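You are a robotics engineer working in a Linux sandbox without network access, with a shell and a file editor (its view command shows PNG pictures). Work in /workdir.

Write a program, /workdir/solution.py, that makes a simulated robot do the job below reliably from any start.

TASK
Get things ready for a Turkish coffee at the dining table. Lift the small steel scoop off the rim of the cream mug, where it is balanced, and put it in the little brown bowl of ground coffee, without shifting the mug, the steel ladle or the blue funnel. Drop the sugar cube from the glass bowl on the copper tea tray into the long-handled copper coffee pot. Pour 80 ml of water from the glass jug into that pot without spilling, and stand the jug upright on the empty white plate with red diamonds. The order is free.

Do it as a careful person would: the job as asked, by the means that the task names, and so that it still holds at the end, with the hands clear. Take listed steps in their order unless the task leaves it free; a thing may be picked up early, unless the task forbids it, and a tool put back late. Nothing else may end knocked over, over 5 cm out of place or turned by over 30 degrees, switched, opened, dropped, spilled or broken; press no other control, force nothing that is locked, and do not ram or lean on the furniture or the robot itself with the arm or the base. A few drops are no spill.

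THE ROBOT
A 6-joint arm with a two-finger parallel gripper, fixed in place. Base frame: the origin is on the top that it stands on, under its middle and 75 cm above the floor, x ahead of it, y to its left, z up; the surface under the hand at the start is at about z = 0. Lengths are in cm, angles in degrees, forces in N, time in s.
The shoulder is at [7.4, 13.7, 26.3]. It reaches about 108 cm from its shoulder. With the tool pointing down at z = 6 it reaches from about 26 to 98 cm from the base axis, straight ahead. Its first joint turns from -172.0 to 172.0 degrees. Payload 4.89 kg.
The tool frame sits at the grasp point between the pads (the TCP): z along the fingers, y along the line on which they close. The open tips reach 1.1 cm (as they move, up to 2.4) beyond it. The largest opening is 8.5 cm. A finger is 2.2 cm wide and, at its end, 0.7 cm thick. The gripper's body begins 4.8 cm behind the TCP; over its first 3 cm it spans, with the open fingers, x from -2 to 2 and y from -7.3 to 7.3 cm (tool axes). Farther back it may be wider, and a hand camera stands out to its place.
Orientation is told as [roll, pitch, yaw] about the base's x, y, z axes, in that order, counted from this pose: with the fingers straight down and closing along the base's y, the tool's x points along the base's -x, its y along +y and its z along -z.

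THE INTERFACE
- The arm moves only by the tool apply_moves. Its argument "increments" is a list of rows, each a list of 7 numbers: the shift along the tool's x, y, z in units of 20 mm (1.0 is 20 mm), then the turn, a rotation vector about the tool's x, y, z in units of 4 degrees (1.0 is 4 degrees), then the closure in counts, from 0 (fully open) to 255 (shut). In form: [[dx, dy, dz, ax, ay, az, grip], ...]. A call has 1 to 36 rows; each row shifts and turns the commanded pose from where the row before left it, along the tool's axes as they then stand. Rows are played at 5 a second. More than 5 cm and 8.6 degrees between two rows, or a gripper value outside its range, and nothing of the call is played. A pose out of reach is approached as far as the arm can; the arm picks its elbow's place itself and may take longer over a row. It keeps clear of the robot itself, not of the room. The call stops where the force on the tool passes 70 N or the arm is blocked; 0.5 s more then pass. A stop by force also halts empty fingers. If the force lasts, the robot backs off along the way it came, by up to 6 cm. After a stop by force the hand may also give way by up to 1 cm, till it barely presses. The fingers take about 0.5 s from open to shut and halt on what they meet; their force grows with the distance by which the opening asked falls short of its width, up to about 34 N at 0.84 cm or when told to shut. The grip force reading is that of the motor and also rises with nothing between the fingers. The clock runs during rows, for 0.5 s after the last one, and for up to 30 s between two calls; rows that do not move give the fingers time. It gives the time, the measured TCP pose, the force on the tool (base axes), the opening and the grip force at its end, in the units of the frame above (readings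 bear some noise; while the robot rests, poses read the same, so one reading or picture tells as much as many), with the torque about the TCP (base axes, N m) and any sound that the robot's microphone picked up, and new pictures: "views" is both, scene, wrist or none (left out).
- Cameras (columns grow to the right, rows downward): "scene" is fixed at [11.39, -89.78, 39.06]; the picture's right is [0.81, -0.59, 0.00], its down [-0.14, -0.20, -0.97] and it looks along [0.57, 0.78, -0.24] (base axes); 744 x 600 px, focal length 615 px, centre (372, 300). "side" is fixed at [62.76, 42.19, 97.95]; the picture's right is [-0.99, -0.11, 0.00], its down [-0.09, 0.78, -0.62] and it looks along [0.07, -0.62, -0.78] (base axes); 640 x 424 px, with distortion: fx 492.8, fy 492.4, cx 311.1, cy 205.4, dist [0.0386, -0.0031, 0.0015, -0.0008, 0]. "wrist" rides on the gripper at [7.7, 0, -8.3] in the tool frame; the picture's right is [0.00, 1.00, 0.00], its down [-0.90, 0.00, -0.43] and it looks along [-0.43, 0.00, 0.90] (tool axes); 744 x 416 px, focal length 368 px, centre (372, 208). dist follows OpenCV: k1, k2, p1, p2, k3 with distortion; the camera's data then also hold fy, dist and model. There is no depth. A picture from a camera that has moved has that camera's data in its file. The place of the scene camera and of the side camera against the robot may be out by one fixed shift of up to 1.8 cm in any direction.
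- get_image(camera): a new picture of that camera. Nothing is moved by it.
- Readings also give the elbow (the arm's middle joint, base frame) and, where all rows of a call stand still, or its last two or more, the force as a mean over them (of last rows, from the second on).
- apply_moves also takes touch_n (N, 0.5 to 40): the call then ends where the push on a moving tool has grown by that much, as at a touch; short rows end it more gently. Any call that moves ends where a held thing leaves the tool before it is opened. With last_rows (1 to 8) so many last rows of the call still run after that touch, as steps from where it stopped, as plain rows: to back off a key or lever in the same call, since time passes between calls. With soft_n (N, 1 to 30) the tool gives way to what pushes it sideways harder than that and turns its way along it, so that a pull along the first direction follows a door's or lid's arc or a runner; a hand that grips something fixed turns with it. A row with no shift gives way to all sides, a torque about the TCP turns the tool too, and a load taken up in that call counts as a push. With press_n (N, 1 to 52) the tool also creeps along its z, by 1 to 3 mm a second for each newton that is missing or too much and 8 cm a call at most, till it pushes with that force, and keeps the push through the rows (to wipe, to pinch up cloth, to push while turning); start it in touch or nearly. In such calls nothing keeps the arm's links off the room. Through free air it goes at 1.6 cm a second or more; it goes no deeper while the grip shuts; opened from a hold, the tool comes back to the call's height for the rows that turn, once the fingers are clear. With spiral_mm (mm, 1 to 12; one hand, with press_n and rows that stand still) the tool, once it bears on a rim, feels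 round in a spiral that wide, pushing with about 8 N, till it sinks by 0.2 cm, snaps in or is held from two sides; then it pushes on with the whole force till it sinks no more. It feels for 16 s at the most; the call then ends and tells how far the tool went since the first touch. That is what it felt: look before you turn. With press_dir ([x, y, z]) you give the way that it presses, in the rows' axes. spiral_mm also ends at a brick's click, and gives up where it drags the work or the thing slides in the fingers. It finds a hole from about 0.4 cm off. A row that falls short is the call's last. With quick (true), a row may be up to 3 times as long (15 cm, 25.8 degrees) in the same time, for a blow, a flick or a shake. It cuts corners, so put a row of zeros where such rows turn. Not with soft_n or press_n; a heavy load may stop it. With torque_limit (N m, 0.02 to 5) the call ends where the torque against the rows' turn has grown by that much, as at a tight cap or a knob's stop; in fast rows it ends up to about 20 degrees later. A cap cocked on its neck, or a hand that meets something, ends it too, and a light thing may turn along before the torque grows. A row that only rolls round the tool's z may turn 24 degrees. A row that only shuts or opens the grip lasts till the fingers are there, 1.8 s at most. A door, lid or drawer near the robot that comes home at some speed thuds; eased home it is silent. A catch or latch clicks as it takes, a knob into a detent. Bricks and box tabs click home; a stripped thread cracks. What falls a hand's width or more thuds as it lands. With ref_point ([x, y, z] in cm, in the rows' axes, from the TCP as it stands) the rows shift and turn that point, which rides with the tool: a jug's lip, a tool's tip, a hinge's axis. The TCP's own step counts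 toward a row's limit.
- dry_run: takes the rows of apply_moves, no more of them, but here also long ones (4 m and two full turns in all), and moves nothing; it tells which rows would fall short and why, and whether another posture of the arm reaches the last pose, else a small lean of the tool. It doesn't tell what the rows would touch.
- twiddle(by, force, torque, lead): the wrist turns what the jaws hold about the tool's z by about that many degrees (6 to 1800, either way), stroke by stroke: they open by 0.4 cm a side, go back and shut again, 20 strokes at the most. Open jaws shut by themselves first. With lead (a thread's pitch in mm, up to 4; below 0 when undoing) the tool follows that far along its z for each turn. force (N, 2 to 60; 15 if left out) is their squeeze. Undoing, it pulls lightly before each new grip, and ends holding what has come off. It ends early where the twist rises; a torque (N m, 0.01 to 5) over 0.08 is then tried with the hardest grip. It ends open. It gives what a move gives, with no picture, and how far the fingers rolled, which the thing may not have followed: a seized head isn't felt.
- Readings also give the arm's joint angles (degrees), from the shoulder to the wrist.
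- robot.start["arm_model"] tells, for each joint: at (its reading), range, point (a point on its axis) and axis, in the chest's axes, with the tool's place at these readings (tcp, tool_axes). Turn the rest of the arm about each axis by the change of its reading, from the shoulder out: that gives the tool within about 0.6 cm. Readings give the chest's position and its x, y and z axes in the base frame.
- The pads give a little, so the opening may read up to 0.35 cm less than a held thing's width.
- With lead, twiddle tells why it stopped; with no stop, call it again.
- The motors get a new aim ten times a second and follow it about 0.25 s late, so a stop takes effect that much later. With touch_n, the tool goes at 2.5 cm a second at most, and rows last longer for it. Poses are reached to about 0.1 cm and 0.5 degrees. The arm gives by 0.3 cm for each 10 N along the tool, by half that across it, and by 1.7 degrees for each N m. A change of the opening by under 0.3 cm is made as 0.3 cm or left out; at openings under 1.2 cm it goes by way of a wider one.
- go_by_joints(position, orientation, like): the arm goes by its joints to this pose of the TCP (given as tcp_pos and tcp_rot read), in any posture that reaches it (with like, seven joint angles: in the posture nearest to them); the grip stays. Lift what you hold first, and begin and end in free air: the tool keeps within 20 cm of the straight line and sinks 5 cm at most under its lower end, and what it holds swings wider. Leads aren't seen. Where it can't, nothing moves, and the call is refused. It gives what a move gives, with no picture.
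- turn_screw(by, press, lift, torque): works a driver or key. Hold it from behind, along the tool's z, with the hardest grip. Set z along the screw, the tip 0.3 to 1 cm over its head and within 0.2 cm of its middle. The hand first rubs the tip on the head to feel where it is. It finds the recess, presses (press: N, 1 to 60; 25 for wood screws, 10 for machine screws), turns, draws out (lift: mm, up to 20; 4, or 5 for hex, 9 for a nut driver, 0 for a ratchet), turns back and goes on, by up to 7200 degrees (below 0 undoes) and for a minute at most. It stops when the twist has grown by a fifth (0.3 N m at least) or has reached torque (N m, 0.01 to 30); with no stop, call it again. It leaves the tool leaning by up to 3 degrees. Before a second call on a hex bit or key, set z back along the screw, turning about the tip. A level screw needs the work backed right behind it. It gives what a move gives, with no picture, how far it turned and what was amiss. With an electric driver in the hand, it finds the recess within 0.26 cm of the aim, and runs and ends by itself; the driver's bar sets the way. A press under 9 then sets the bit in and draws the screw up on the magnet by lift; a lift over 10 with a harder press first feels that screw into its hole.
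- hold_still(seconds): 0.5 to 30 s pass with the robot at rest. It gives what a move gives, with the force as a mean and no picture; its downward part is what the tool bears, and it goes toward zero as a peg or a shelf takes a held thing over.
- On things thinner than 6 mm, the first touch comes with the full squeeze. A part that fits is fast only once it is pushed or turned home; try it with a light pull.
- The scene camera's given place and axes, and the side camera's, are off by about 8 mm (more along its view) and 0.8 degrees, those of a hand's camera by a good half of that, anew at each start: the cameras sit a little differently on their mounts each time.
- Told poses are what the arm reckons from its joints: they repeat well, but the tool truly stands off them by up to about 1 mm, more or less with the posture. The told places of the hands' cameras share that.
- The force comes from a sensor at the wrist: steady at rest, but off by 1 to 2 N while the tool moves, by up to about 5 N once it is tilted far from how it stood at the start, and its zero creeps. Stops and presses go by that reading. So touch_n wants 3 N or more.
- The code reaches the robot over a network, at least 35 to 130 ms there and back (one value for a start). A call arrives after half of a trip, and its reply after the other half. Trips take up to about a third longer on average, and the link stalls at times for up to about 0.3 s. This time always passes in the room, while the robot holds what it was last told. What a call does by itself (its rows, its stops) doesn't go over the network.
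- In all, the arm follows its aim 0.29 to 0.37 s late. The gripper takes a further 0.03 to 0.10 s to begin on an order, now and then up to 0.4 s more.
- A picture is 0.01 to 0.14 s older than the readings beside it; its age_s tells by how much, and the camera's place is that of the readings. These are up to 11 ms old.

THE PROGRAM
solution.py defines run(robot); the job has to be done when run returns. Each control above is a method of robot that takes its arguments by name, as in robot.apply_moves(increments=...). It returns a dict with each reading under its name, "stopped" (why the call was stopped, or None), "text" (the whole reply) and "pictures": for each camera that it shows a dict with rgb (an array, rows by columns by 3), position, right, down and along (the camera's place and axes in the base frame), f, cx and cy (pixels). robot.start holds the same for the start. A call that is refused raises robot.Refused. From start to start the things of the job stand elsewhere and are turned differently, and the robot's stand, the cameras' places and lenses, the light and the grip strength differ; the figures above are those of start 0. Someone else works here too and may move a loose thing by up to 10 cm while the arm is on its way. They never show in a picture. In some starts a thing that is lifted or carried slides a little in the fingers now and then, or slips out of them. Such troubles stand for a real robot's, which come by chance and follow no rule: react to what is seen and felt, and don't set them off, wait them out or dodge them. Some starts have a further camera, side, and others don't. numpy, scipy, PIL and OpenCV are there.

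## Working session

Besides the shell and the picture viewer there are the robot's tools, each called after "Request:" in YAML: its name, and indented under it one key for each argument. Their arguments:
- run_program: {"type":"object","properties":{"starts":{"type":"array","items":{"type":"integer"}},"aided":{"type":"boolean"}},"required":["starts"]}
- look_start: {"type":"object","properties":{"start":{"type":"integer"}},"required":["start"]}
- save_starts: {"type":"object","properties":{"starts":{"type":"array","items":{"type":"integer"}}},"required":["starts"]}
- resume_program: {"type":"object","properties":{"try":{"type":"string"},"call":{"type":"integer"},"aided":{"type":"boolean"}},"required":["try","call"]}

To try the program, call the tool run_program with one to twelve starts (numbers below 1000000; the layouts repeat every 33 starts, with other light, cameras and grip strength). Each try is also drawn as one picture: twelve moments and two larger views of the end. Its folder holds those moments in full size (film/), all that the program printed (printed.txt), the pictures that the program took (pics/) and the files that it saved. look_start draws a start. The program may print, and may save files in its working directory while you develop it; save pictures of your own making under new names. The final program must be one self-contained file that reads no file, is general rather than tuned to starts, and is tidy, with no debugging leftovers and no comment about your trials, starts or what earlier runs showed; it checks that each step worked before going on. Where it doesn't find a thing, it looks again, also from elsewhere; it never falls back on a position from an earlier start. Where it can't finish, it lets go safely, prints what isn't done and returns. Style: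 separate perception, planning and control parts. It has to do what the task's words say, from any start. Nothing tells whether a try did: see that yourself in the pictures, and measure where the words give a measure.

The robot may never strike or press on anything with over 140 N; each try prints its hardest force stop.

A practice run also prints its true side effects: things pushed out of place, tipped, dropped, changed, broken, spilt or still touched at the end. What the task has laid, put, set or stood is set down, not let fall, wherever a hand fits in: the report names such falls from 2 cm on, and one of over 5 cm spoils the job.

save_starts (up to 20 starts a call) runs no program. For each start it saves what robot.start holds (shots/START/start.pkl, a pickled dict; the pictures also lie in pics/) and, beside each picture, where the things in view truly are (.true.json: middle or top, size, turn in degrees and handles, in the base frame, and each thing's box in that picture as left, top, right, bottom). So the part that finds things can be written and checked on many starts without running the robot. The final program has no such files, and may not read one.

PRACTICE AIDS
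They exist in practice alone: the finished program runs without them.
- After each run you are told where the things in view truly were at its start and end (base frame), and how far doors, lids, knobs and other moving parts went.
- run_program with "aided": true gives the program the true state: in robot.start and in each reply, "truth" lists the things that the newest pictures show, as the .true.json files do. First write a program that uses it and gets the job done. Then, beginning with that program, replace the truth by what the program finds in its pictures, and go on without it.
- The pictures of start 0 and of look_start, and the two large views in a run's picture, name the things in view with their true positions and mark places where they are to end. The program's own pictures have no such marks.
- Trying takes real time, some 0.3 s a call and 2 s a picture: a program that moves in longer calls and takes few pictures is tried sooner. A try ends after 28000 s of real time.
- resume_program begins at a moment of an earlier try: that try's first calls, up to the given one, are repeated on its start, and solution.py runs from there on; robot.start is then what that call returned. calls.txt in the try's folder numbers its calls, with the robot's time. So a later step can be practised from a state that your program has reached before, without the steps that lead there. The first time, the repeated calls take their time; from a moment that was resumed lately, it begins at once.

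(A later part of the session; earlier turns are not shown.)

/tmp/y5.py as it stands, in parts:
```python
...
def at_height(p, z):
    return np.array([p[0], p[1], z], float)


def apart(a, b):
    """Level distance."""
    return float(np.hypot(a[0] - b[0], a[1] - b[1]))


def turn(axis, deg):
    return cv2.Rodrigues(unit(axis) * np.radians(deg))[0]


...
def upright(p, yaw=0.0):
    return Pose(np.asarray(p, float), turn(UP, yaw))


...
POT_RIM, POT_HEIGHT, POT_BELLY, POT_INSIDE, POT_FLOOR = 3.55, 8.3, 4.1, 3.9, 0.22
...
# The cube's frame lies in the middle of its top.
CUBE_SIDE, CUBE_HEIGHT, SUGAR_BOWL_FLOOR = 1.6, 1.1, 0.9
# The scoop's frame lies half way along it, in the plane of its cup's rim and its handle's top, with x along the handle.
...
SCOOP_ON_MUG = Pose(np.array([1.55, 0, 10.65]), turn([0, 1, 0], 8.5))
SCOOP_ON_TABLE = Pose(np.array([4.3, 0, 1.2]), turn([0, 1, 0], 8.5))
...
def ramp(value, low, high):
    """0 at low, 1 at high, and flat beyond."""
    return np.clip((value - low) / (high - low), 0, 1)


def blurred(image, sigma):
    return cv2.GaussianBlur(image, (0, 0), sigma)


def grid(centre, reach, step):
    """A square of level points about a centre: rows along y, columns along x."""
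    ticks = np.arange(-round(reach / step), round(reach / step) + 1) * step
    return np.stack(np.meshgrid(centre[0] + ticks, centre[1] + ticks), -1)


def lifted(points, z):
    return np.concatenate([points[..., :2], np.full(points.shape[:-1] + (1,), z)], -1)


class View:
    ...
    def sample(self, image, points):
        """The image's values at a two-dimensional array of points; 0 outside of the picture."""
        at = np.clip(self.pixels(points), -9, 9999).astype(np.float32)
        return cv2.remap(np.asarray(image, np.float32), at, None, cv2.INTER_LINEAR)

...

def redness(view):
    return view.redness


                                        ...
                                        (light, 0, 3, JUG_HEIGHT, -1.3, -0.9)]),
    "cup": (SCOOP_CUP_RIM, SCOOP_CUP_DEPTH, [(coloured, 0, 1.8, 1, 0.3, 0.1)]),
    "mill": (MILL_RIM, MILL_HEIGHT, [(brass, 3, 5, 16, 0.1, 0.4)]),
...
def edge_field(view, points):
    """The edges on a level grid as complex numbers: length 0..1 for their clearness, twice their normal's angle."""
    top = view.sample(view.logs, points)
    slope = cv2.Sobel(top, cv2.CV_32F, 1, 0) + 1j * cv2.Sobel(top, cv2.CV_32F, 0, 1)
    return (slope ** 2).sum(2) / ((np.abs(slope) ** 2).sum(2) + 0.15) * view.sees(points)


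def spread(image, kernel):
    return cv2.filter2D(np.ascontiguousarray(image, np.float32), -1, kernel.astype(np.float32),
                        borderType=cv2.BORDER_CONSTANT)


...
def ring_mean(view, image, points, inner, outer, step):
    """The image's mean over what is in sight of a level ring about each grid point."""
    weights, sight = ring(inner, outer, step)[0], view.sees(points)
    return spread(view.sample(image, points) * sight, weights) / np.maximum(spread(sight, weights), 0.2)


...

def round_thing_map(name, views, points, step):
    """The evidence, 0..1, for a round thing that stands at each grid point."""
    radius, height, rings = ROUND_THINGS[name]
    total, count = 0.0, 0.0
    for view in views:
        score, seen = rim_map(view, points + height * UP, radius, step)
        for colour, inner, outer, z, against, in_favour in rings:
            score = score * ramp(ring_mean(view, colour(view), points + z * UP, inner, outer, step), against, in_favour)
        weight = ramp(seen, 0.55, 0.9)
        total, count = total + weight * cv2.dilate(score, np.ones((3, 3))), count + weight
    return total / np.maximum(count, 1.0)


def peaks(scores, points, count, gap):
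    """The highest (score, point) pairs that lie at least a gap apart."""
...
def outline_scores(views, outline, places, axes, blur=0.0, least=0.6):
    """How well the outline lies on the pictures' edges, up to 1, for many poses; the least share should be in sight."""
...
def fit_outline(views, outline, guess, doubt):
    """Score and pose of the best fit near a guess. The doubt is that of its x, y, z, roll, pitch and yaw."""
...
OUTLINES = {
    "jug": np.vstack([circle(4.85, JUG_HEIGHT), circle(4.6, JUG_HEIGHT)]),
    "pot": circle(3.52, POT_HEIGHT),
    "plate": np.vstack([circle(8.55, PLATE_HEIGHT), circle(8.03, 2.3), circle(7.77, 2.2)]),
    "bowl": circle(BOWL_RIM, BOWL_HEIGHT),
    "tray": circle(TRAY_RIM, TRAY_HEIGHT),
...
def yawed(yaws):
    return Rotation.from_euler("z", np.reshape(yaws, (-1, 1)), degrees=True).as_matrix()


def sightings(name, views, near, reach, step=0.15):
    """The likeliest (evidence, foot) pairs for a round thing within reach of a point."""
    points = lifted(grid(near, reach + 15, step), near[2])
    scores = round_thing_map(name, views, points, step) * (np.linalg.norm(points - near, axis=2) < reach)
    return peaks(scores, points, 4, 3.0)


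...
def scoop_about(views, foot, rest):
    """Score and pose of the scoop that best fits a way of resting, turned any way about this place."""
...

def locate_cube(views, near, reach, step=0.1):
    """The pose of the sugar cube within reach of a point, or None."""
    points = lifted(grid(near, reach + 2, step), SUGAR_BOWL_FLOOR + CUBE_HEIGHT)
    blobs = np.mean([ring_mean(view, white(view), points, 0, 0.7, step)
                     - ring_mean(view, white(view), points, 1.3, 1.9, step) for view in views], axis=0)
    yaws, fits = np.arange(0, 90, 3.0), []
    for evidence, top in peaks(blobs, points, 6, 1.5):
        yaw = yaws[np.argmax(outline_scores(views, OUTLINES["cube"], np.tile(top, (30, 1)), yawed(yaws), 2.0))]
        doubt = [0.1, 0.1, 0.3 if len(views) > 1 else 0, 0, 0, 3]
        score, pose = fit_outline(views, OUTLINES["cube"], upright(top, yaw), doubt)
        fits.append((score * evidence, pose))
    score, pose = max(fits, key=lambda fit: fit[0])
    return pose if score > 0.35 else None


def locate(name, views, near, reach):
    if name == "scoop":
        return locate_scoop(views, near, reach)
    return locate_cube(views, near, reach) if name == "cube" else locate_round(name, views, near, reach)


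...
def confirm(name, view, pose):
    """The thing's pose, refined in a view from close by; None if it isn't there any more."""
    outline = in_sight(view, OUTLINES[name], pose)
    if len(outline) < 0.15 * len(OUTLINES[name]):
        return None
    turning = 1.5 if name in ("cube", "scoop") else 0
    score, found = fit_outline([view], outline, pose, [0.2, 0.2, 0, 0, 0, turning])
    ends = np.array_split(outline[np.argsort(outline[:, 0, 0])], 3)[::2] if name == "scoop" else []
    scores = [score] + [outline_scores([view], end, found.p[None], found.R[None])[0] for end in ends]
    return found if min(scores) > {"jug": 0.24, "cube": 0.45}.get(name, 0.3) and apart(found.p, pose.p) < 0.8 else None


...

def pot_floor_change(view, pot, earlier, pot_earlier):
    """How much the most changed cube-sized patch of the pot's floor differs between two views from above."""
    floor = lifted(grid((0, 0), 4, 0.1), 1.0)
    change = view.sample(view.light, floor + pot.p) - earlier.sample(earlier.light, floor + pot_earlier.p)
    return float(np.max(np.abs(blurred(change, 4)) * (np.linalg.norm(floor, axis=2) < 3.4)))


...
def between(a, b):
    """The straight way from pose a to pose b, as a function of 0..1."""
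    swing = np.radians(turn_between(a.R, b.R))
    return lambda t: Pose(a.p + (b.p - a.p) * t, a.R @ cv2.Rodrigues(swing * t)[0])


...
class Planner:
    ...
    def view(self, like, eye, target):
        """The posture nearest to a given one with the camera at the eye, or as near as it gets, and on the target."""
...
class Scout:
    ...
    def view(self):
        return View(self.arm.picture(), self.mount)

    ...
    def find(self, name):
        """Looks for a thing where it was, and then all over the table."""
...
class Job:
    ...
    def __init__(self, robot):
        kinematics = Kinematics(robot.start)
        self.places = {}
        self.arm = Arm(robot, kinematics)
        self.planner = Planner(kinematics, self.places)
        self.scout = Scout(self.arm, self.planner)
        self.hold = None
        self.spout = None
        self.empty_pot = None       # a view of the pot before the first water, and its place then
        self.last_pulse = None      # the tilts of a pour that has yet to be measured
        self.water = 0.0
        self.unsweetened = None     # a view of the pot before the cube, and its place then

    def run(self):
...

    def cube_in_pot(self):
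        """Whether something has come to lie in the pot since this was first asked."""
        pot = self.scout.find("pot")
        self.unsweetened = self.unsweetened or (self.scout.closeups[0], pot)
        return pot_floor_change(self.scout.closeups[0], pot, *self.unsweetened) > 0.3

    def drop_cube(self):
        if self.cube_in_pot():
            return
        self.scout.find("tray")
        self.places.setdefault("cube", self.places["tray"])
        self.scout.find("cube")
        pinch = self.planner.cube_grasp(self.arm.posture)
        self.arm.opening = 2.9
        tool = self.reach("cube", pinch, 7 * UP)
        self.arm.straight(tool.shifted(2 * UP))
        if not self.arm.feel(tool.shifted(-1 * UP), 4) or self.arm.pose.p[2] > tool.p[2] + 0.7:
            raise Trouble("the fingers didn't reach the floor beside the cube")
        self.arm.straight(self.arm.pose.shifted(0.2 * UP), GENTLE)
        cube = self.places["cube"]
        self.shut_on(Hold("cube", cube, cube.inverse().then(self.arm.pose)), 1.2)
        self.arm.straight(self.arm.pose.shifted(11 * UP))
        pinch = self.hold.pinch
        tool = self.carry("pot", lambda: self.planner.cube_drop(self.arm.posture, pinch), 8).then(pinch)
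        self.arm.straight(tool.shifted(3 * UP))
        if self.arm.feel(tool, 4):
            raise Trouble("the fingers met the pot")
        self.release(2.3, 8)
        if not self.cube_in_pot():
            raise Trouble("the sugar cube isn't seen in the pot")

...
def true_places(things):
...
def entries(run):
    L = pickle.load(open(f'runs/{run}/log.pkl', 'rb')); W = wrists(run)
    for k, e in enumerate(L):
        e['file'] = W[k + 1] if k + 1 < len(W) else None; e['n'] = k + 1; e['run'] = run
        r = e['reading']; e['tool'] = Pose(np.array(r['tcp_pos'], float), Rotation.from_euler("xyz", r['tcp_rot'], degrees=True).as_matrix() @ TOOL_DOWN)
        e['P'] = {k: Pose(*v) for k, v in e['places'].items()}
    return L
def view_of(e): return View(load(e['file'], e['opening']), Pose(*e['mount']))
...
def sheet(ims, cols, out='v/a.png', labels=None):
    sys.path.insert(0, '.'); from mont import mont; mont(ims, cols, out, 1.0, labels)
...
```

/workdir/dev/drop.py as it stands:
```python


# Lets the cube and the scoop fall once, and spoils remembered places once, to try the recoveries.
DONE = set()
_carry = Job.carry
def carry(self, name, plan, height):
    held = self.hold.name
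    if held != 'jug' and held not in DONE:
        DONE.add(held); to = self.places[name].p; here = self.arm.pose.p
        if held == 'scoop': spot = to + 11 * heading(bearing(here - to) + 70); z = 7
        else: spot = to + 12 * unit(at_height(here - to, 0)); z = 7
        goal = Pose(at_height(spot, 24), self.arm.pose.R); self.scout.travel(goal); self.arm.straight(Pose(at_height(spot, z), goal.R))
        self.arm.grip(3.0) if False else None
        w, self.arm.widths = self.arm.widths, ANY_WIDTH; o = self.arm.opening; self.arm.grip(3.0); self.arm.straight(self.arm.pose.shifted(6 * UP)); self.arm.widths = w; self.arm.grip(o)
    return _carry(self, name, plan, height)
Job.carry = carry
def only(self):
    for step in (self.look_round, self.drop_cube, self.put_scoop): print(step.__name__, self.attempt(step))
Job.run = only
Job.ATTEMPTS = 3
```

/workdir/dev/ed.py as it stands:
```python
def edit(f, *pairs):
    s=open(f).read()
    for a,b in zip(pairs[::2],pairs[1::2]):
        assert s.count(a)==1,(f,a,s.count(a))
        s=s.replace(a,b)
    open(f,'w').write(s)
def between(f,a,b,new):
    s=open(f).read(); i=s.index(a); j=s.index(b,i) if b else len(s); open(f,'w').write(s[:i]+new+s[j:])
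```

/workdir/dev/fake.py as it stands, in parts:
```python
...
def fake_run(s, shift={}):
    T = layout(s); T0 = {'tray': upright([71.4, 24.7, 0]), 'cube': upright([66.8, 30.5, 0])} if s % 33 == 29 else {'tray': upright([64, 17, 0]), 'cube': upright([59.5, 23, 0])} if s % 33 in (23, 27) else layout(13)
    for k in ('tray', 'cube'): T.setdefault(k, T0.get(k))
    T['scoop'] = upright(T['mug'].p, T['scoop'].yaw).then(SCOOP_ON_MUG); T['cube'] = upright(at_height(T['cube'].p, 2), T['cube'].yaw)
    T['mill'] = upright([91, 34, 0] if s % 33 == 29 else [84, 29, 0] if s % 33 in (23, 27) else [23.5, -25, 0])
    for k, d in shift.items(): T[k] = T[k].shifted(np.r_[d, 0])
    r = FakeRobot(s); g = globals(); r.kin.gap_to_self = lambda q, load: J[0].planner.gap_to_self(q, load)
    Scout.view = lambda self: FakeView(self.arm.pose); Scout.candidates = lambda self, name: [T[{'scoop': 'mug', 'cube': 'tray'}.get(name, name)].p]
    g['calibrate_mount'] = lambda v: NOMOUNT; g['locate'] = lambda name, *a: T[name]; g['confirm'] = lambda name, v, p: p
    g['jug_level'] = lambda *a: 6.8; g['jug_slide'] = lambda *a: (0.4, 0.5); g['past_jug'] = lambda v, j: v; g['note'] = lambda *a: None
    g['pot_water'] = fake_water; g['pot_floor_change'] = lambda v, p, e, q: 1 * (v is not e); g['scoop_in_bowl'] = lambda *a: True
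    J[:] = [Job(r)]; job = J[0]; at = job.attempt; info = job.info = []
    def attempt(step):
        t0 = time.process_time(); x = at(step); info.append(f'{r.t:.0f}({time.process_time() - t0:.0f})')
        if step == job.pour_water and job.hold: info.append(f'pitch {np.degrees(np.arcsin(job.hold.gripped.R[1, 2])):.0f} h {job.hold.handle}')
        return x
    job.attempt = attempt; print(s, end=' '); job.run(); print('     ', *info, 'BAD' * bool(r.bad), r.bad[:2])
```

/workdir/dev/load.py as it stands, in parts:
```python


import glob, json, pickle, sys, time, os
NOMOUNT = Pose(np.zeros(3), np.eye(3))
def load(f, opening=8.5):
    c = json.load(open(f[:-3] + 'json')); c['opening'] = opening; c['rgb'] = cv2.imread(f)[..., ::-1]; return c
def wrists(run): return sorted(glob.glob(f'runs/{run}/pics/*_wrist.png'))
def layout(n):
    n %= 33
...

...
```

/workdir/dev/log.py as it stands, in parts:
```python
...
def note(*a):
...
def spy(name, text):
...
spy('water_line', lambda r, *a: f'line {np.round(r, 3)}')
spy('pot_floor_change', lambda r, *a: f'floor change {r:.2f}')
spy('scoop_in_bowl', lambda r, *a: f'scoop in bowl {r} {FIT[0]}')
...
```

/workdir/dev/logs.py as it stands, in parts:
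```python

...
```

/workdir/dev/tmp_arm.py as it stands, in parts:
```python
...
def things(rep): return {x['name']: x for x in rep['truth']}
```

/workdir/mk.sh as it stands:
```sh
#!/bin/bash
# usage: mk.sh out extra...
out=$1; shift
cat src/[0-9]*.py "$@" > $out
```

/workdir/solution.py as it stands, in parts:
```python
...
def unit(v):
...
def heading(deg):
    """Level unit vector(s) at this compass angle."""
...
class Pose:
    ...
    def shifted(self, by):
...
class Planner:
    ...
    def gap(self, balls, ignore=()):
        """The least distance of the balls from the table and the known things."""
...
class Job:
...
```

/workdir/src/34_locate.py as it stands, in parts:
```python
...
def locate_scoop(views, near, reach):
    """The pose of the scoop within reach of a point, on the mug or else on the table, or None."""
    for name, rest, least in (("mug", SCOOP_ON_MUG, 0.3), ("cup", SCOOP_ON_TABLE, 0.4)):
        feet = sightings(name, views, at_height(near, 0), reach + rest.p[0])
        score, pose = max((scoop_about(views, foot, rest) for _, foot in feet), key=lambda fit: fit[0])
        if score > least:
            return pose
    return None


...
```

View /workdir/v/a.png

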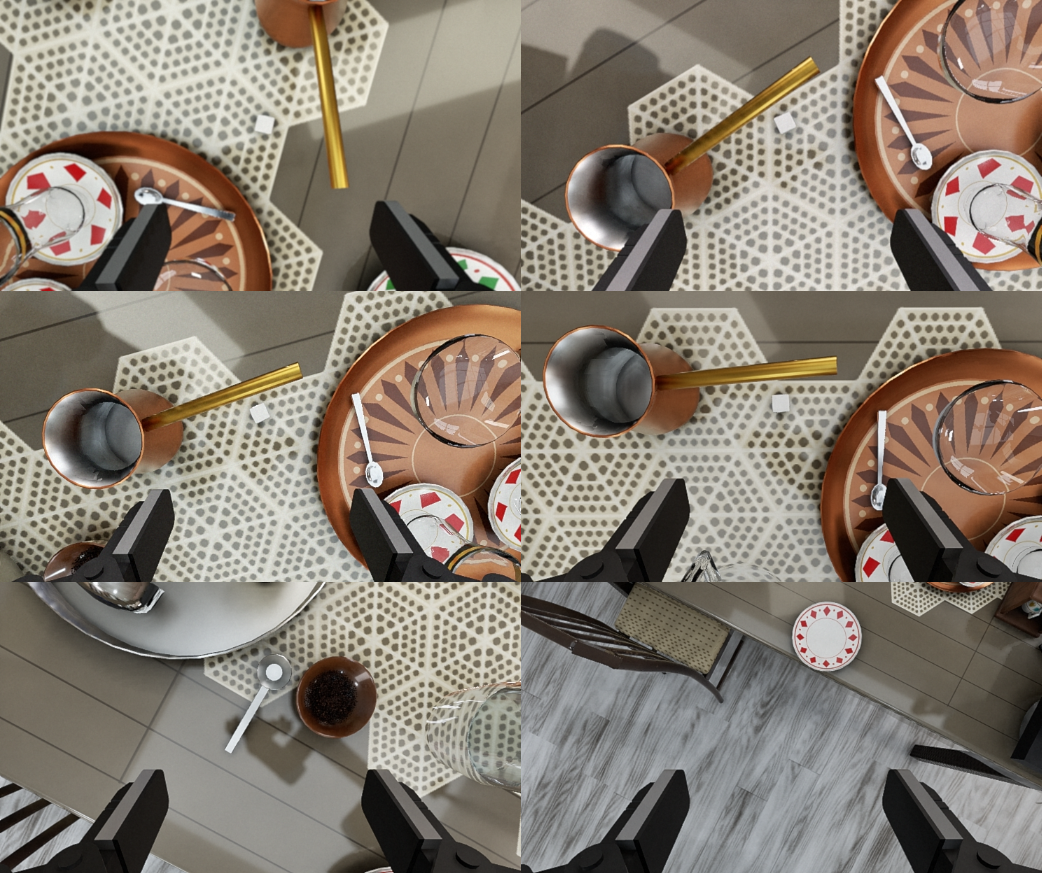

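```bash
cd /workdir; cat > /tmp/x5.py <<'EOF'
def feats(a, b):
    floor = lifted(grid((0, 0), 4.5, 0.1), 1.0); r = np.linalg.norm(floor[..., :2], axis=2)
    va, vb = view_of(a), view_of(b); pa, pb = true_places(a['truth'])['pot'], true_places(b['truth'])['pot']
    A, B = va.sample(va.light, floor + pa.p), vb.sample(vb.light, floor + pb.p); c = B - A
    out = [np.max(np.abs(blurred(c, 4)) * (r < 3.2)), np.max(blurred(c, 4) * (r < 3.2)), np.max(cv2.erode(blurred(c, 1), np.ones((7, 7))) * (r < 3.2)), np.max(cv2.erode(blurred(B, 1), np.ones((7, 7)))[r < 3.2]), np.max(cv2.erode(blurred(A, 1), np.ones((7, 7)))[r < 3.2])]
    return np.round(out, 2), np.hstack([np.clip(np.exp(X) * 255, 0, 255).astype(np.uint8) for X in (A, B)])
ims = []
for d in sorted(glob.glob('runs/019*')) + sorted(glob.glob('runs/020*')):
    run = d.split('/')[1]; L = entries(run)
    if '019' in run:
        a = [e for e in L if 'drop_cube/find' in e['tag']][0]; bs = [e for e in L if e['tag'].endswith('drop_cube/look')][:1]
    else:
        c = [e for e in L if 'cube_in_pot' in e['tag'] and 'listcomp' not in e['tag']]; c = c[::2]; a, bs = c[0], c[1:]
    for b in bs:
        f, im = feats(a, b); print(run, f); ims.append(cv2.cvtColor(im, cv2.COLOR_GRAY2BGR))
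sheet(ims, 5)
EOF
./mk.sh /tmp/y5.py dev/truth.py dev/load.py dev/logs.py /tmp/x5.py && python3 /tmp/y5.py | cut -c1-700
```

```text
019_start10 [ 0.75  0.44  0.07 -0.16 -0.13]
019_start15 [ 0.71  0.67  0.21 -0.13 -0.08]
019_start17 [ 0.74  0.48  0.03 -0.14 -0.07]
019_start18 [ 0.71  0.37  0.13 -0.14 -0.09]
019_start19 [ 0.66  0.38  0.23 -0.13 -0.11]
019_start20 [ 0.73  0.49  0.07 -0.1  -0.11]
019_start21 [ 0.7   0.65  0.14 -0.11 -0.09]
019_start38 [ 0.71  0.49  0.13 -0.15 -0.08]
019_start40 [ 0.71  0.49  0.02 -0.17 -0.1 ]
019_start56 [ 0.54  0.49  0.27 -0.19 -0.27]
019_start62 [ 0.7   0.7   0.43 -0.11 -0.16]
019_start8 [ 0.74  0.59  0.03 -0.14 -0.08]
020_start23 [ 0.19  0.19  0.12 -0.18 -0.19]
020_start23 [ 0.31  0.28  0.13 -0.27 -0.19]
020_start29 [ 0.17  0.17 -0.   -0.09 -0.05]
020_start29 [ 0.31  0.18  0.03 -0.17 -0.05]
020_start4 [ 0.18  0.17  0.1  -0.   -0.02]
020_start4 [ 0.26  0.14  0.13 -0.16 -0.02]
020_start9 [ 0.2   0.09  0.05 -0.06 -0.06]
020_start9 [ 0.19  0.06  0.06 -0.05 -0.06]
```

View /workdir/v/a.png

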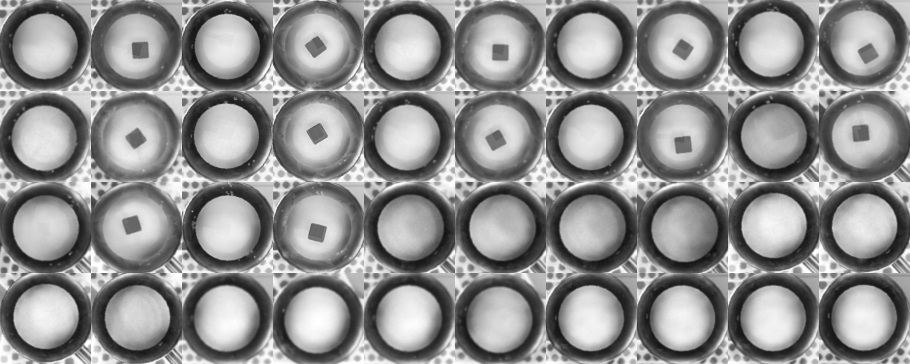

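```bash
cd /workdir; cat > /tmp/e.py <<'EOF'
import sys; sys.path.insert(0,'dev')
from ed import *
between('src/34_locate.py', "def locate_cube", "def locate(", '''def cube_fits(views, shade, near, reach, step=0.1):
    """Evidence, score and pose for the cube-sized patches, within reach of a point, that stand out most in a shade."""
    points = lifted(grid(near, reach + 2, step), near[2])
    blobs = np.mean([ring_mean(view, shade(view), points, 0, 0.7, step)
                     - ring_mean(view, shade(view), points, 1.3, 1.9, step) for view in views], axis=0)
    yaws, doubt = np.arange(0, 90, 3.0), [0.1, 0.1, 0.3 if len(views) > 1 else 0, 0, 0, 3]
    for evidence, top in peaks(blobs * (np.linalg.norm(points - near, axis=2) < reach), points, 8, 1.0):
        yaw = yaws[np.argmax(outline_scores(views, OUTLINES["cube"], np.tile(top, (30, 1)), yawed(yaws), 2.0))]
        yield evidence, *fit_outline(views, OUTLINES["cube"], upright(top, yaw), doubt)


def locate_cube(views, near, reach):
    """The pose of the sugar cube within reach of a point, or None."""
    fits = cube_fits(views, white, at_height(near, CUBE_TOP), reach)
    score, pose = max(((score * ramp(evidence, 0, 0.25), pose) for evidence, score, pose in fits), key=lambda f: f[0])
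    return pose if score > 0.45 else None


def cube_in_pot(view, pot):
    """Whether a view from above shows the cube, a dark square on the pot's bright floor."""
    return any(score > 0.45 for _, score, _ in cube_fits([view], dark, at_height(pot.p, CUBE_HEIGHT), POT_INSIDE))


''')
edit('src/30_find.py', '''def redness(view):''', '''def dark(view):
    return -view.light


def redness(view):''')
edit('src/15_things.py', "CUBE_SIDE, CUBE_HEIGHT, SUGAR_BOWL_FLOOR = 1.6, 1.1, 0.9", "CUBE_SIDE, CUBE_HEIGHT, CUBE_TOP = 1.6, 1.1, 1.9")
between('src/36_gauge.py', "\n\ndef pot_floor_change", "", "")
between('src/70_job.py', "    def cube_in_pot", '''        self.scout.find("tray")''', '''    def sweetened(self):
        pot = self.scout.find("pot")
        return cube_in_pot(self.scout.closeups[0], pot)

    def drop_cube(self):
        if self.sweetened():
            return
''')
edit('src/70_job.py', "if not self.cube_in_pot():", "if not self.sweetened():", """        self.unsweetened = None     # a view of the pot before the cube, and its place then
""", "")
edit('dev/log.py', "spy('pot_floor_change', lambda r, *a: f'floor change {r:.2f}')", "spy('cube_in_pot', lambda r, *a: f'cube in pot {r}')")
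edit('dev/fake.py', "g['pot_floor_change'] = lambda v, p, e, q: 1 * (v is not e)", "g['cube_in_pot'] = lambda v, p, c=[0]: c.__setitem__(0, c[0] + 1) or c[0] > 1")
EOF
python3 /tmp/e.py; cat > /tmp/x5.py <<'EOF'
def top(fits, true=None):
    fits = sorted(fits, key=lambda f: -f[1] * ramp(f[0], 0, .25))
    hit = [f for f in fits if true is not None and apart(f[2].p, true) < 0.5]; rest = [f for f in fits if true is None or apart(f[2].p, true) > 1.2]
    return (f'HIT e{hit[0][0]:.2f} s{hit[0][1]:.2f} z{hit[0][2].p[2]:.1f}' if hit else '-') + (f' / e{rest[0][0]:.2f} s{rest[0][1]:.2f}' if rest else '')
for d in sorted(glob.glob('runs/019*')) + sorted(glob.glob('runs/020*')):
    run = d.split('/')[1]; L = entries(run); out = []
    c = [e for e in L if 'drop_cube' in e['tag'] and e['tag'].endswith('look') and e['truth']]
    for e in c[:22]:
        T = true_places(e['truth']); v = view_of(e); aim = v.pose.p
        if 'pot' in T and apart(aim, T['pot'].p) < 1.5:
            out.append('pot %.2f' % max(f[1] for f in cube_fits([v], dark, at_height(T['pot'].p, 1.1), 3.9)))
        elif aim[2] < 30 and ('cube' not in T or apart(aim, T['cube'].p) < 8):
            out.append(top(list(cube_fits([v], white, at_height(aim, 1.9), 13)), T['cube'].p if 'cube' in T else None))
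    print(run, ' | '.join(out))
EOF
./mk.sh /tmp/y5.py dev/truth.py dev/load.py dev/logs.py /tmp/x5.py && python3 /tmp/y5.py | cut -c1-400
```

```text
019_start10 pot 0.16 | HIT e1.00 s0.69 z1.9 / e0.81 s0.25 | HIT e0.98 s0.73 z1.9 / e0.83 s0.26 | pot 0.74
019_start15 pot 0.19 | HIT e1.00 s0.59 z1.9 / e0.66 s0.36 | HIT e0.97 s0.69 z1.9 / e0.81 s0.40 | pot 0.74
019_start17 pot 0.14 | HIT e0.99 s0.62 z1.9 / e0.68 s0.31 | HIT e0.98 s0.69 z1.9 / e0.65 s0.32 | pot 0.74
019_start18 pot 0.15 | HIT e1.00 s0.60 z1.9 / e0.67 s0.33 | HIT e0.99 s0.70 z1.9 / e0.74 s0.30 | pot 0.73
019_start19 pot 0.15 | HIT e0.98 s0.66 z1.9 / e0.67 s0.29 | HIT e0.97 s0.71 z1.9 / e0.75 s0.39 | pot 0.14
019_start20 pot 0.17 | HIT e0.93 s0.65 z1.9 / e0.73 s0.31 | HIT e0.98 s0.71 z1.9 / e0.60 s0.28 | pot 0.71
019_start21 pot 0.17 | HIT e1.00 s0.63 z1.9 / e0.69 s0.31 | HIT e0.90 s0.70 z1.9 / e0.72 s0.31 | pot 0.74
019_start38 pot 0.22 | HIT e0.99 s0.66 z1.9 / e0.62 s0.30 | HIT e0.97 s0.67 z1.9 / e0.76 s0.39 | pot 0.79
019_start40 pot 0.16 | HIT e1.00 s0.62 z1.9 / e0.62 s0.31 | HIT e0.95 s0.71 z1.9 / e0.74 s0.40 | pot 0.78
019_start56 pot 0.17 | HIT e1.00 s0.66 z1.9 / e0.65 s0.30 | HIT e0.99 s0.71 z1.9 / e0.60 s0.27 | pot 0.73
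019_start62 pot 0.16 | HIT e0.96 s0.60 z1.9 / e0.70 s0.33 | HIT e0.99 s0.68 z1.9 / e0.63 s0.39 | pot 0.73
019_start8 pot 0.21 | HIT e0.99 s0.69 z1.9 / e0.72 s0.33 | HIT e0.93 s0.72 z1.9 / e0.87 s0.32 | pot 0.79
020_start23 pot 0.18 | HIT e1.00 s0.65 z1.9 / e0.57 s0.34 | HIT e1.00 s0.67 z1.9 / e0.76 s0.40 | pot 0.20 | - / e0.83 s0.27 | pot 0.17 | - / e0.74 s0.34
020_start29 pot 0.18 | HIT e0.95 s0.64 z1.9 / e0.64 s0.28 | HIT e1.00 s0.69 z1.9 / e0.60 s0.32 | pot 0.15 | - / e0.52 s0.28 | pot 0.18 | - / e0.86 s0.32
020_start4 pot 0.23 | HIT e1.00 s0.67 z1.9 / e0.66 s0.31 | HIT e0.98 s0.67 z1.9 / e0.71 s0.32 | pot 0.20 | - / e0.51 s0.41 | pot 0.16
020_start9 pot 0.17 | HIT e1.00 s0.65 z1.9 / e0.59 s0.30 | HIT e0.99 s0.70 z1.9 / e0.65 s0.27 | pot 0.16 | - / e0.49 s0.28 | pot 0.16 | - / e0.55 s0.26
```

```bash
cd /workdir; cat > /tmp/e.py <<'EOF'
import sys; sys.path.insert(0,'dev')
from ed import *
between('src/34_locate.py', "def cube_fits", "def locate(", '''def best_square(views, near, reach, shade=None, step=0.1):
    """Score and pose of the best fit for the cube's top within reach of a point, of a given shade if need be."""
    points, view = lifted(grid(near, reach + 2, step), near[2]), views[0]
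    scores = square_map(view, points, CUBE_SIDE, step) * (np.linalg.norm(points - near, axis=2) < reach)
    if shade:
        scores *= ramp(ring_mean(view, shade(view), points, 0, 0.7, step), 0.6, 0.9)
    yaws, doubt, fits = np.arange(0, 90, 3.0), [0.1, 0.1, 0.4 if len(views) > 1 else 0, 0, 0, 3], []
    for _, top in peaks(scores, points, 3, 1.5):
        yaw = yaws[np.argmax(outline_scores([view], OUTLINES["cube"], np.tile(top, (30, 1)), yawed(yaws), 2.0))]
        fits.append(fit_outline(views, OUTLINES["cube"], upright(top, yaw), doubt))
    return max(fits, key=lambda fit: fit[0])


def locate_cube(views, near, reach):
    """The pose of the sugar cube within reach of a point, or None."""
    score, pose = best_square(views, at_height(near, CUBE_TOP), reach, white)
    return pose if score > 0.45 else None


def cube_in_pot(view, pot):
    """Whether a view from above shows the cube on the pot's floor."""
    return best_square([view], at_height(pot.p, CUBE_HEIGHT), POT_INSIDE)[0] > 0.4


''')
edit('src/30_find.py', '''def dark(view):
    return -view.light


''', '', '''def round_thing_map''', '''def square_map(view, points, side, step):
    """How much of a level square about each grid point lies along edges, at its best turn."""
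    field, offsets, maps = edge_field(view, points), grid((0, 0), side, step) @ [1, 1j], []
    for spin in np.exp(1j * np.radians(np.arange(0, 90, 7.5))):
        x, y = np.abs((offsets / spin).real), np.abs((offsets / spin).imag)
        weights = ramp(np.abs(np.maximum(x, y) - side / 2), 1.5 * step, 0.5 * step)
        normals = np.sign(x - y) * spin ** 2 * weights / weights.sum()
        maps.append(spread(field.real, normals.real) + spread(field.imag, normals.imag))
    return np.max(maps, axis=0)


def round_thing_map''')
edit('src/15_things.py', "1.6, 1.1, 1.9", "1.6, 1.1, 1.8")
EOF
python3 /tmp/e.py; cat > /tmp/x5.py <<'EOF'
for d in sorted(glob.glob('runs/018*'))[:6] + sorted(glob.glob('runs/019*')) + sorted(glob.glob('runs/020*')):
    run = d.split('/')[1]; L = entries(run); out = []
    c = [e for e in L if 'drop_cube' in e['tag'] and e['tag'].endswith('look') and e['truth']]
    for k, e in enumerate(c[:26]):
        T = true_places(e['truth']); v = view_of(e); aim = v.pose.p
        if 'pot' in T and apart(aim, T['pot'].p) < 1.5:
            out.append('pot %.2f' % best_square([v], at_height(T['pot'].p, 1.1), 3.9)[0])
        elif aim[2] < 30:
            s, p = best_square([v], at_height(aim, 1.8), 13, white); hit = 'cube' in T and apart(p.p, T['cube'].p) < .6
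            out.append(('HIT' if hit else 'MISS' if 'cube' in T and apart(aim, T['cube'].p) < 12 else '-') + ' %.2f' % s)
            if hit and k + 1 < len(c) and 8 < apart(view_of(c[k + 1]).pose.p, p.p) < 12 and abs(view_of(c[k + 1]).pose.p[2] - aim[2]) < 1:
                s, p = best_square([v, view_of(c[k + 1])], at_height(p.p, 1.8), 3, white); out.append('[%.2f %s]' % (s, (p.p - T['cube'].p).round(1)))
    print(run, ' '.join(out))
EOF
./mk.sh /tmp/y5.py dev/truth.py dev/load.py dev/logs.py /tmp/x5.py && python3 /tmp/y5.py | cut -c1-400
```

```text
018_start10 pot 0.16 HIT 0.68 HIT 0.72 [0.67 [0.  0.1 0.6]] HIT 0.65 pot 0.61
018_start11 pot 0.17 HIT 0.64 HIT 0.68 [0.67 [-0.   0.1  0.5]] HIT 0.58 pot 0.73
018_start12 
018_start14 pot 0.20 HIT 0.63 HIT 0.64 [0.67 [-0.1 -0.1  0.6]] HIT 0.63 pot 0.74
018_start38 pot 0.16 HIT 0.63 HIT 0.72 [0.70 [-0.2 -0.1  0.4]] HIT 0.69 pot 0.68
018_start40 
019_start10 pot 0.17 HIT 0.68 HIT 0.72 [0.68 [0.  0.1 0.5]] HIT 0.66 pot 0.74
019_start15 pot 0.17 HIT 0.58 HIT 0.69 [0.66 [ 0.1 -0.1  0.5]] HIT 0.64 pot 0.74
019_start17 pot 0.16 - 0.24 HIT 0.61 HIT 0.68 [0.69 [-0.1  0.1  0.5]] HIT 0.67 pot 0.74
019_start18 pot 0.17 HIT 0.59 HIT 0.69 [0.70 [0.  0.1 0.6]] HIT 0.67 pot 0.73
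019_start19 pot 0.19 HIT 0.65 HIT 0.69 [0.69 [-0.1 -0.1  0.5]] HIT 0.68 pot 0.77
019_start20 pot 0.19 HIT 0.65 HIT 0.69 [0.69 [-0.   0.1  0.5]] HIT 0.68 pot 0.71
019_start21 pot 0.17 HIT 0.62 HIT 0.70 [0.65 [-0.  -0.1  0.4]] HIT 0.60 pot 0.74
019_start38 pot 0.14 HIT 0.66 HIT 0.65 [0.67 [-0.2 -0.   0.5]] HIT 0.65 pot 0.79
019_start40 pot 0.15 HIT 0.61 HIT 0.70 [0.69 [-0.1  0.   0.5]] HIT 0.66 pot 0.78
019_start56 pot 0.24 HIT 0.66 HIT 0.68 [0.61 [0.  0.  0.5]] HIT 0.56 pot 0.73
019_start62 pot 0.18 HIT 0.59 HIT 0.66 [0.64 [-0.1  0.1  0.6]] HIT 0.62 pot 0.73
019_start8 pot 0.19 HIT 0.70 HIT 0.72 [0.67 [0.  0.2 0.6]] HIT 0.62 pot 0.79
020_start23 pot 0.20 - 0.30 HIT 0.64 HIT 0.64 [0.65 [0.2 0.  0.6]] HIT 0.60 pot 0.18 MISS 0.40 HIT 0.54 - 0.32 - 0.31 - 0.34 pot 0.22 MISS 0.39 HIT 0.53 - 0.33 - 0.32 - 0.38
020_start29 pot 0.18 HIT 0.64 HIT 0.68 [0.61 [-0.  -0.2  0.6]] HIT 0.56 pot 0.20 HIT 0.43 - 0.29 - 0.31 - 0.24 - 0.35 pot 0.18 HIT 0.47 - 0.31 - 0.31 - 0.30 - 0.35
020_start4 pot 0.17 - 0.32 HIT 0.66 HIT 0.65 [0.69 [-0.1  0.   0.6]] HIT 0.64 pot 0.20 - 0.28 HIT 0.56 - 0.28 - 0.32 - 0.32 - 0.36 pot 0.17
020_start9 pot 0.17 HIT 0.64 HIT 0.69 [0.70 [0.1 0.1 0.5]] HIT 0.72 pot 0.18 HIT 0.48 - 0.30 - 0.35 - 0.28 - 0.34 - 0.34 pot 0.18 HIT 0.50 - 0.28 - 0.35 - 0.34 - 0.33
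```

```bash
cd /workdir; sed -i 's/return pose if score > 0.45 else None/return pose if score > 0.43 else None/; s/"cube": 0.45}/"cube": 0.4}/' src/34_locate.py; cat > /tmp/x5.py <<'EOF'
for run in ('020_start9', '020_start4', '020_start23'):
    L = entries(run); k = [i for i, e in enumerate(L) if 'put_scoop' not in e['tag'] and e['hold'] and e['hold'][0] == 'scoop'][0]
    for e in L[k + 2:k + 5]:
        if 'look' not in e['tag']: continue
        v = view_of(e); T = true_places(e['truth']); near = e['P']['scoop'].p
        print(run, e['n'], v.pose.p.round(), T['scoop'].p, near.round(1))
        for name, rest in (("mug", SCOOP_ON_MUG), ("cup", SCOOP_ON_TABLE)):
            print('   ', name, [(round(ev, 2), round((f := scoop_about([v], foot, rest))[0], 2), round(apart(f[1].p, T['scoop'].p), 1)) for ev, foot in sightings(name, [v], at_height(near, 0), 13 + rest.p[0])])
EOF
./mk.sh /tmp/y5.py dev/truth.py dev/load.py dev/logs.py /tmp/x5.py && python3 /tmp/y5.py | cut -c1-400
```

```text
020_start9 73 [ 93. -11.  31.] [ 93.2 -10.2   0.5] [ 93.  -11.3   0. ]
    mug [(0.28, 0.18, 2.4), (0.19, 0.09, 4.3), (0.15, 0.23, 4.3), (0.14, 0.14, 2.7)]
    cup [(0.41, 0.22, 6.4), (0.39, 0.19, 7.1), (0.38, 0.23, 5.0), (0.37, 0.24, 5.3)]
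020_start4 52 [ 80. -14.  31.] [ 81.  -12.6   0.5] [ 79.7 -13.7   0. ]
    mug [(0.31, 0.31, 5.8), (0.19, 0.22, 10.3), (0.19, 0.19, 9.1), (0.18, 0.11, 3.8)]
    cup [(0.49, 0.22, 15.7), (0.45, 0.26, 11.0), (0.45, 0.34, 7.3), (0.44, 0.24, 5.1)]
020_start4 53 [ 87. -11.  31.] [ 81.  -12.6   0.5] [ 79.7 -13.7   0. ]
    mug [(0.38, 0.27, 3.7), (0.24, 0.14, 13.3), (0.2, 0.18, 7.6), (0.19, 0.22, 13.1)]
    cup [(0.57, 0.58, 0.1), (0.46, 0.24, 8.0), (0.46, 0.23, 1.7), (0.44, 0.19, 16.1)]
020_start4 54 [83. -3. 31.] [ 81.  -12.6   0.5] [ 79.7 -13.7   0. ]
    mug [(0.31, 0.12, 6.9), (0.22, 0.22, 9.4), (0.21, 0.2, 10.4), (0.19, 0.17, 7.2)]
    cup [(0.65, 0.62, 0.1), (0.5, 0.26, 14.5), (0.49, 0.21, 15.9), (0.45, 0.26, 8.0)]
020_start23 70 [ 52. -39.  31.] [ 52.5 -39.    0.5] [ 52.3 -38.6   0. ]
    mug [(0.27, 0.12, 12.4), (0.25, 0.12, 2.3), (0.16, 0.12, 12.2), (0.16, 0.16, 11.6)]
    cup [(0.63, 0.61, 0.1), (0.5, 0.19, 11.6), (0.48, 0.24, 5.1), (0.44, 0.19, 17.9)]
020_start23 71 [ 58. -32.  31.] [ 52.5 -39.    0.5] [ 52.3 -38.6   0. ]
    mug [(0.29, 0.15, 15.8), (0.24, 0.2, 13.5), (0.18, 0.2, 2.1), (0.15, 0.28, 3.9)]
    cup [(0.82, 0.63, 0.1), (0.46, 0.18, 15.0), (0.44, 0.18, 18.8), (0.38, 0.18, 13.2)]
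```

```bash
cd /workdir; python3 - <<'EOF'
import sys; sys.path.insert(0,'dev')
from ed import *
edit('src/30_find.py', """[(coloured, 0, 1.8, 1, 0.3, 0.1)]),""", """[(coloured, 0, 1.8, 1, 0.3, 0.1), (light, 0, 0.7, 0.1, -0.6, -0.3),
                                             (light, 1.2, 1.8, 1, -0.25, -0.5)]),""")
EOF
cat >> /tmp/x5.py <<'EOF'
out = []
for d in sorted(glob.glob('runs/019*')) + sorted(glob.glob('runs/020*')):
    run = d.split('/')[1]; L = entries(run); c = [e for e in L if 'look_round/find' in e['tag'] and e['tag'].endswith('look')][:2]
    vs = [view_of(e) for e in c]; T = true_places(c[0]['truth'])
    f = lambda views: max(scoop_about(views, foot, SCOOP_ON_MUG)[0] for _, foot in sightings('mug', views, T['mug'].p, 4)[:2])
    out.append((round(f(vs[:1]), 2), round(f(vs), 2)))
print(out)
EOF
./mk.sh /tmp/y5.py dev/truth.py dev/load.py dev/logs.py /tmp/x5.py && python3 /tmp/y5.py | grep -v "mug \[" | cut -c1-400
```

```text
020_start9 73 [ 93. -11.  31.] [ 93.2 -10.2   0.5] [ 93.  -11.3   0. ]
    cup [(0.29, 0.2, 7.1), (0.24, 0.2, 9.0), (0.22, 0.52, 0.1), (0.19, 0.27, 19.7)]
020_start4 52 [ 80. -14.  31.] [ 81.  -12.6   0.5] [ 79.7 -13.7   0. ]
    cup [(0.38, 0.22, 5.9), (0.37, 0.52, 0.1), (0.24, 0.19, 5.6), (0.23, 0.19, 15.2)]
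020_start4 53 [ 87. -11.  31.] [ 81.  -12.6   0.5] [ 79.7 -13.7   0. ]
    cup [(0.57, 0.58, 0.1), (0.32, 0.17, 3.1), (0.31, 0.2, 6.2), (0.2, 0.24, 15.5)]
020_start4 54 [83. -3. 31.] [ 81.  -12.6   0.5] [ 79.7 -13.7   0. ]
    cup [(0.57, 0.62, 0.1), (0.29, 0.18, 5.5), (0.23, 0.18, 12.5), (0.21, 0.21, 17.7)]
020_start23 70 [ 52. -39.  31.] [ 52.5 -39.    0.5] [ 52.3 -38.6   0. ]
    cup [(0.39, 0.61, 0.1), (0.31, 0.21, 18.6), (0.23, 0.28, 12.9), (0.22, 0.12, 10.4)]
020_start23 71 [ 58. -32.  31.] [ 52.5 -39.    0.5] [ 52.3 -38.6   0. ]
    cup [(0.46, 0.63, 0.1), (0.26, 0.22, 19.5), (0.19, 0.22, 12.5), (0.18, 0.17, 13.2)]
[(0.5, 0.54), (0.48, 0.52), (0.54, 0.53), (0.48, 0.51), (0.48, 0.53), (0.51, 0.5), (0.47, 0.52), (0.41, 0.47), (0.45, 0.5), (0.49, 0.49), (0.52, 0.52), (0.49, 0.52), (0.49, 0.5), (0.55, 0.54), (0.47, 0.5), (0.47, 0.52)]
```

```bash
cd /workdir; python3 - <<'EOF'
import sys; sys.path.insert(0,'dev')
from ed import *
edit('src/34_locate.py', 'SCOOP_ON_MUG, 0.3)', 'SCOOP_ON_MUG, 0.35)')
edit('dev/drop.py', "else: spot = to + 12 * unit(at_height(here - to, 0)); z = 7", "else: spot = max((to + 13 * heading(a) for a in range(0, 360, 15)), key=lambda p: min(self.planner.gap(np.array([[p[0], p[1], 9, 0]]) * [1, 1, 0, 1] + [0, 0, 8.9, 0]), 8) - 0.02 * apart(p, [60, -10])); z = 7")
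EOF
cat > dev/spoil.py <<'EOF'


# Spoils remembered places, as if somebody had moved the things.
SPOILT = set(); RNG = np.random.default_rng()
def spoil(job, name, key):
    if key in SPOILT: return
    SPOILT.add(key); d = RNG.uniform(3, 10) * heading(RNG.uniform(0, 360)); job.places[name] = job.places[name].shifted(d); note('SPOIL', key, d.round(1))
_reach, _carry2, _gauge = Job.reach, Job.carry, Job.gauge_pot
def reach(self, name, *a): spoil(self, name, 'reach ' + name); return _reach(self, name, *a)
def carry2(self, name, *a): spoil(self, name, 'carry ' + name); return _carry2(self, name, *a)
def gauge(self, like): spoil(self, 'pot', 'gauge %d' % (self.empty_pot is None)); return _gauge(self, like)
Job.reach, Job.carry, Job.gauge_pot = reach, carry2, gauge
EOF
./mk.sh solution.py dev/truth.py dev/log.py dev/drop.py
```

```text
(no output)
```

Request:
run_program:
  starts: [9,27,1]
  aided: true

```text
start 9: the program ran to its end; ended at 461 s after 216 calls; force stops 0; side effects: none; picture: runs/021_start9/film.png
truly, at the start (base frame, cm): ladle middle [111.0, -27.0, 4.8], turned 90.0 degrees; funnel middle [122.0, -26.0, 6.7], turned 90.0 degrees; mug middle [101.0, -27.8, 5.2], turned -90.0 degrees; coffee scoop middle [101.0, -24.3, 9.9], turned 90.0 degrees; ground coffee bowl middle [85.8, -15.5, 1.5], turned 25.0 degrees; sugar cube middle [46.1, -39.4, 1.5], turned 4.0 degrees; copper coffee pot middle [71.5, -43.0, 5.3], turned 180.0 degrees; glass jug middle [69.8, -23.0, 8.5], turned -79.0 degrees; meze plate middle [64.7, 5.6, 1.3], turned 176.0 degrees; coffee mill crank middle [23.5, -31.0, 19.3], turned to -0.0 degrees (shut 0.0, open 360.0); sugar bowl middle [47.0, -38.5, 2.0], turned 0.0 degrees; tea glass middle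 [41.0, -26.0, 5.6], turned 0.0 degrees; tea spoon middle [38.5, -36.1, 0.6], turned 90.0 degrees; tea glass middle [53.0, -26.0, 5.6], turned 0.0 degrees; tea tray middle [47.0, -32.0, 1.0], turned 0.0 degrees; tea saucer middle [41.0, -26.0, 1.5], turned 0.0 degrees
truly, at the end (base frame, cm): ladle middle [111.0, -27.0, 4.8], turned 90.0 degrees; funnel middle [122.0, -26.0, 6.7], turned 90.0 degrees; mug middle [101.0, -27.8, 5.2], turned -90.0 degrees; coffee scoop middle [93.4, -10.7, 0.9], turned 92.0 degrees; ground coffee bowl middle [85.8, -15.5, 1.5], turned 25.0 degrees; sugar cube middle [77.2, -43.1, 1.0], turned 30.0 degrees; copper coffee pot middle [71.5, -43.0, 5.3], turned -180.0 degrees; glass jug middle [67.7, -15.1, 8.5], turned -86.0 degrees; meze plate middle [64.7, 5.6, 1.3], turned 176.0 degrees
truly, parts that move: coffee mill crank turns from 0 (shut) to 360 (open) degrees: -0 at the start, -0 to -0 on the way, -0 at the end; nutcracker lever turns from 0 (shut) to 60 (open) degrees: -0 at the start, -0 to -0 on the way, -0 at the end
look_round None
Trouble: the load has slipped in the fingers or out of them
drop_cube None
Trouble: the load has slipped in the fingers or out of them
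Trouble: the scoop is nowhere to be seen
Trouble: the scoop is nowhere to be seen
put_scoop the scoop is nowhere to be seen

start 27: the program ran to its end; ended at 482 s after 212 calls; force stops 0; side effects: none; picture: runs/021_start27/film.png
truly, at the start (base frame, cm): ladle middle [22.6, -31.1, 4.8], turned -45.0 degrees; funnel middle [15.6, -39.6, 6.7], turned -45.0 degrees; mug middle [29.1, -23.5, 5.2], turned 135.0 degrees; coffee scoop middle [31.6, -25.9, 9.9], turned -45.0 degrees; ground coffee bowl middle [54.5, -18.4, 1.5], turned -69.0 degrees; sugar cube middle [59.7, 23.6, 1.5], turned -131.0 degrees; copper coffee pot middle [39.3, 8.2, 5.3], turned 45.0 degrees; glass jug middle [74.0, -30.0, 8.5], turned -130.0 degrees; meze plate middle [98.2, 0.8, 1.3], turned -10.0 degrees; round baking tray middle [21.9, -31.8, 1.8], turned -135.0 degrees
truly, at the end (base frame, cm): ladle middle [22.6, -31.1, 4.8], turned -45.0 degrees; funnel middle [15.6, -39.6, 6.7], turned -45.0 degrees; mug middle [29.1, -23.5, 5.2], turned 135.0 degrees; coffee scoop middle [54.5, -25.2, 0.9], turned -40.0 degrees; ground coffee bowl middle [54.5, -18.4, 1.5], turned -69.0 degrees; sugar cube middle [35.3, 4.3, 1.0], turned -122.0 degrees; copper coffee pot middle [39.3, 8.2, 5.3], turned 45.0 degrees; glass jug middle [74.0, -30.0, 8.5], turned -130.0 degrees; meze plate middle [98.2, 0.8, 1.3], turned -10.0 degrees; walnut middle [38.3, 39.5, 2.6], turned -135.0 degrees; walnut middle [38.3, 35.5, 2.6], turned -45.0 degrees; meze plate middle [40.3, 37.5, 1.3], turned -135.0 degrees; walnut middle [42.3, 39.5, 2.6], turned 135.0 degrees; walnut middle [42.3, 35.5, 2.6], turned 45.0 degrees
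truly, parts that move: coffee mill crank turns from 0 (shut) to 360 (open) degrees: -0 at the start, -0 to -0 on the way, -0 at the end; nutcracker lever turns from 0 (shut) to 60 (open) degrees: -0 at the start, -0 to -0 on the way, -0 at the end
look_round None
Trouble: the load has slipped in the fingers or out of them
drop_cube None
Trouble: the load has slipped in the fingers or out of them
Trouble: the scoop is nowhere to be seen
Trouble: the scoop is nowhere to be seen
put_scoop the scoop is nowhere to be seen

start 1: the program ran to its end; ended at 288 s after 144 calls; force stops 1, the hardest at 80 N; side effects: none; picture: runs/021_start1/film.png
truly, at the start (base frame, cm): ladle middle [111.0, -27.0, 4.8], turned 90.0 degrees; funnel middle [122.0, -26.0, 6.7], turned 90.0 degrees; mug middle [101.0, -27.8, 5.2], turned -90.0 degrees; coffee scoop middle [101.0, -24.3, 9.9], turned 90.0 degrees; ground coffee bowl middle [77.5, -26.6, 1.5], turned -158.0 degrees; sugar cube middle [46.1, -39.4, 1.5], turned 4.0 degrees; copper coffee pot middle [71.5, -43.0, 5.3], turned 180.0 degrees; glass jug middle [78.8, -10.0, 8.5], turned 17.0 degrees; meze plate middle [39.9, 2.8, 1.3], turned -110.0 degrees
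truly, at the end (base frame, cm): ladle middle [111.0, -27.0, 4.8], turned 90.0 degrees; funnel middle [122.0, -26.0, 6.7], turned 90.0 degrees; mug middle [101.0, -27.8, 5.2], turned -90.0 degrees; coffee scoop middle [75.4, -23.7, 2.5], turned 117.0 degrees; ground coffee bowl middle [77.5, -26.6, 1.5], turned -158.0 degrees; sugar cube middle [77.0, -43.0, 1.0], turned -21.0 degrees; copper coffee pot middle [71.5, -43.0, 5.3], turned 180.0 degrees; glass jug middle [78.8, -10.0, 8.5], turned 17.0 degrees; meze plate middle [39.9, 2.8, 1.3], turned -110.0 degrees; tea glass middle [53.0, -26.0, 5.6], turned 0.0 degrees; tea saucer middle [53.0, -26.0, 1.5], turned 0.0 degrees; tea spoon middle [55.5, -36.1, 0.6], turned 90.0 degrees; tea tray middle [47.0, -32.0, 1.0], turned 0.0 degrees; sugar bowl middle [46.9, -38.7, 2.0], turned 0.0 degrees; tea glass middle [41.0, -26.0, 5.6], turned 0.0 degrees; tea saucer middle [41.0, -26.0, 1.5], turned 0.0 degrees
truly, parts that move: coffee mill crank turns from 0 (shut) to 360 (open) degrees: -0 at the start, -0 to -0 on the way, -0 at the end
look_round None
Trouble: the load has slipped in the fingers or out of them
drop_cube None
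Trouble: stopped in row 7: the force on the tool passed its limit at 80 N (the readings are from after the stop); the commanded pose is now the measured one
put_scoop None
```

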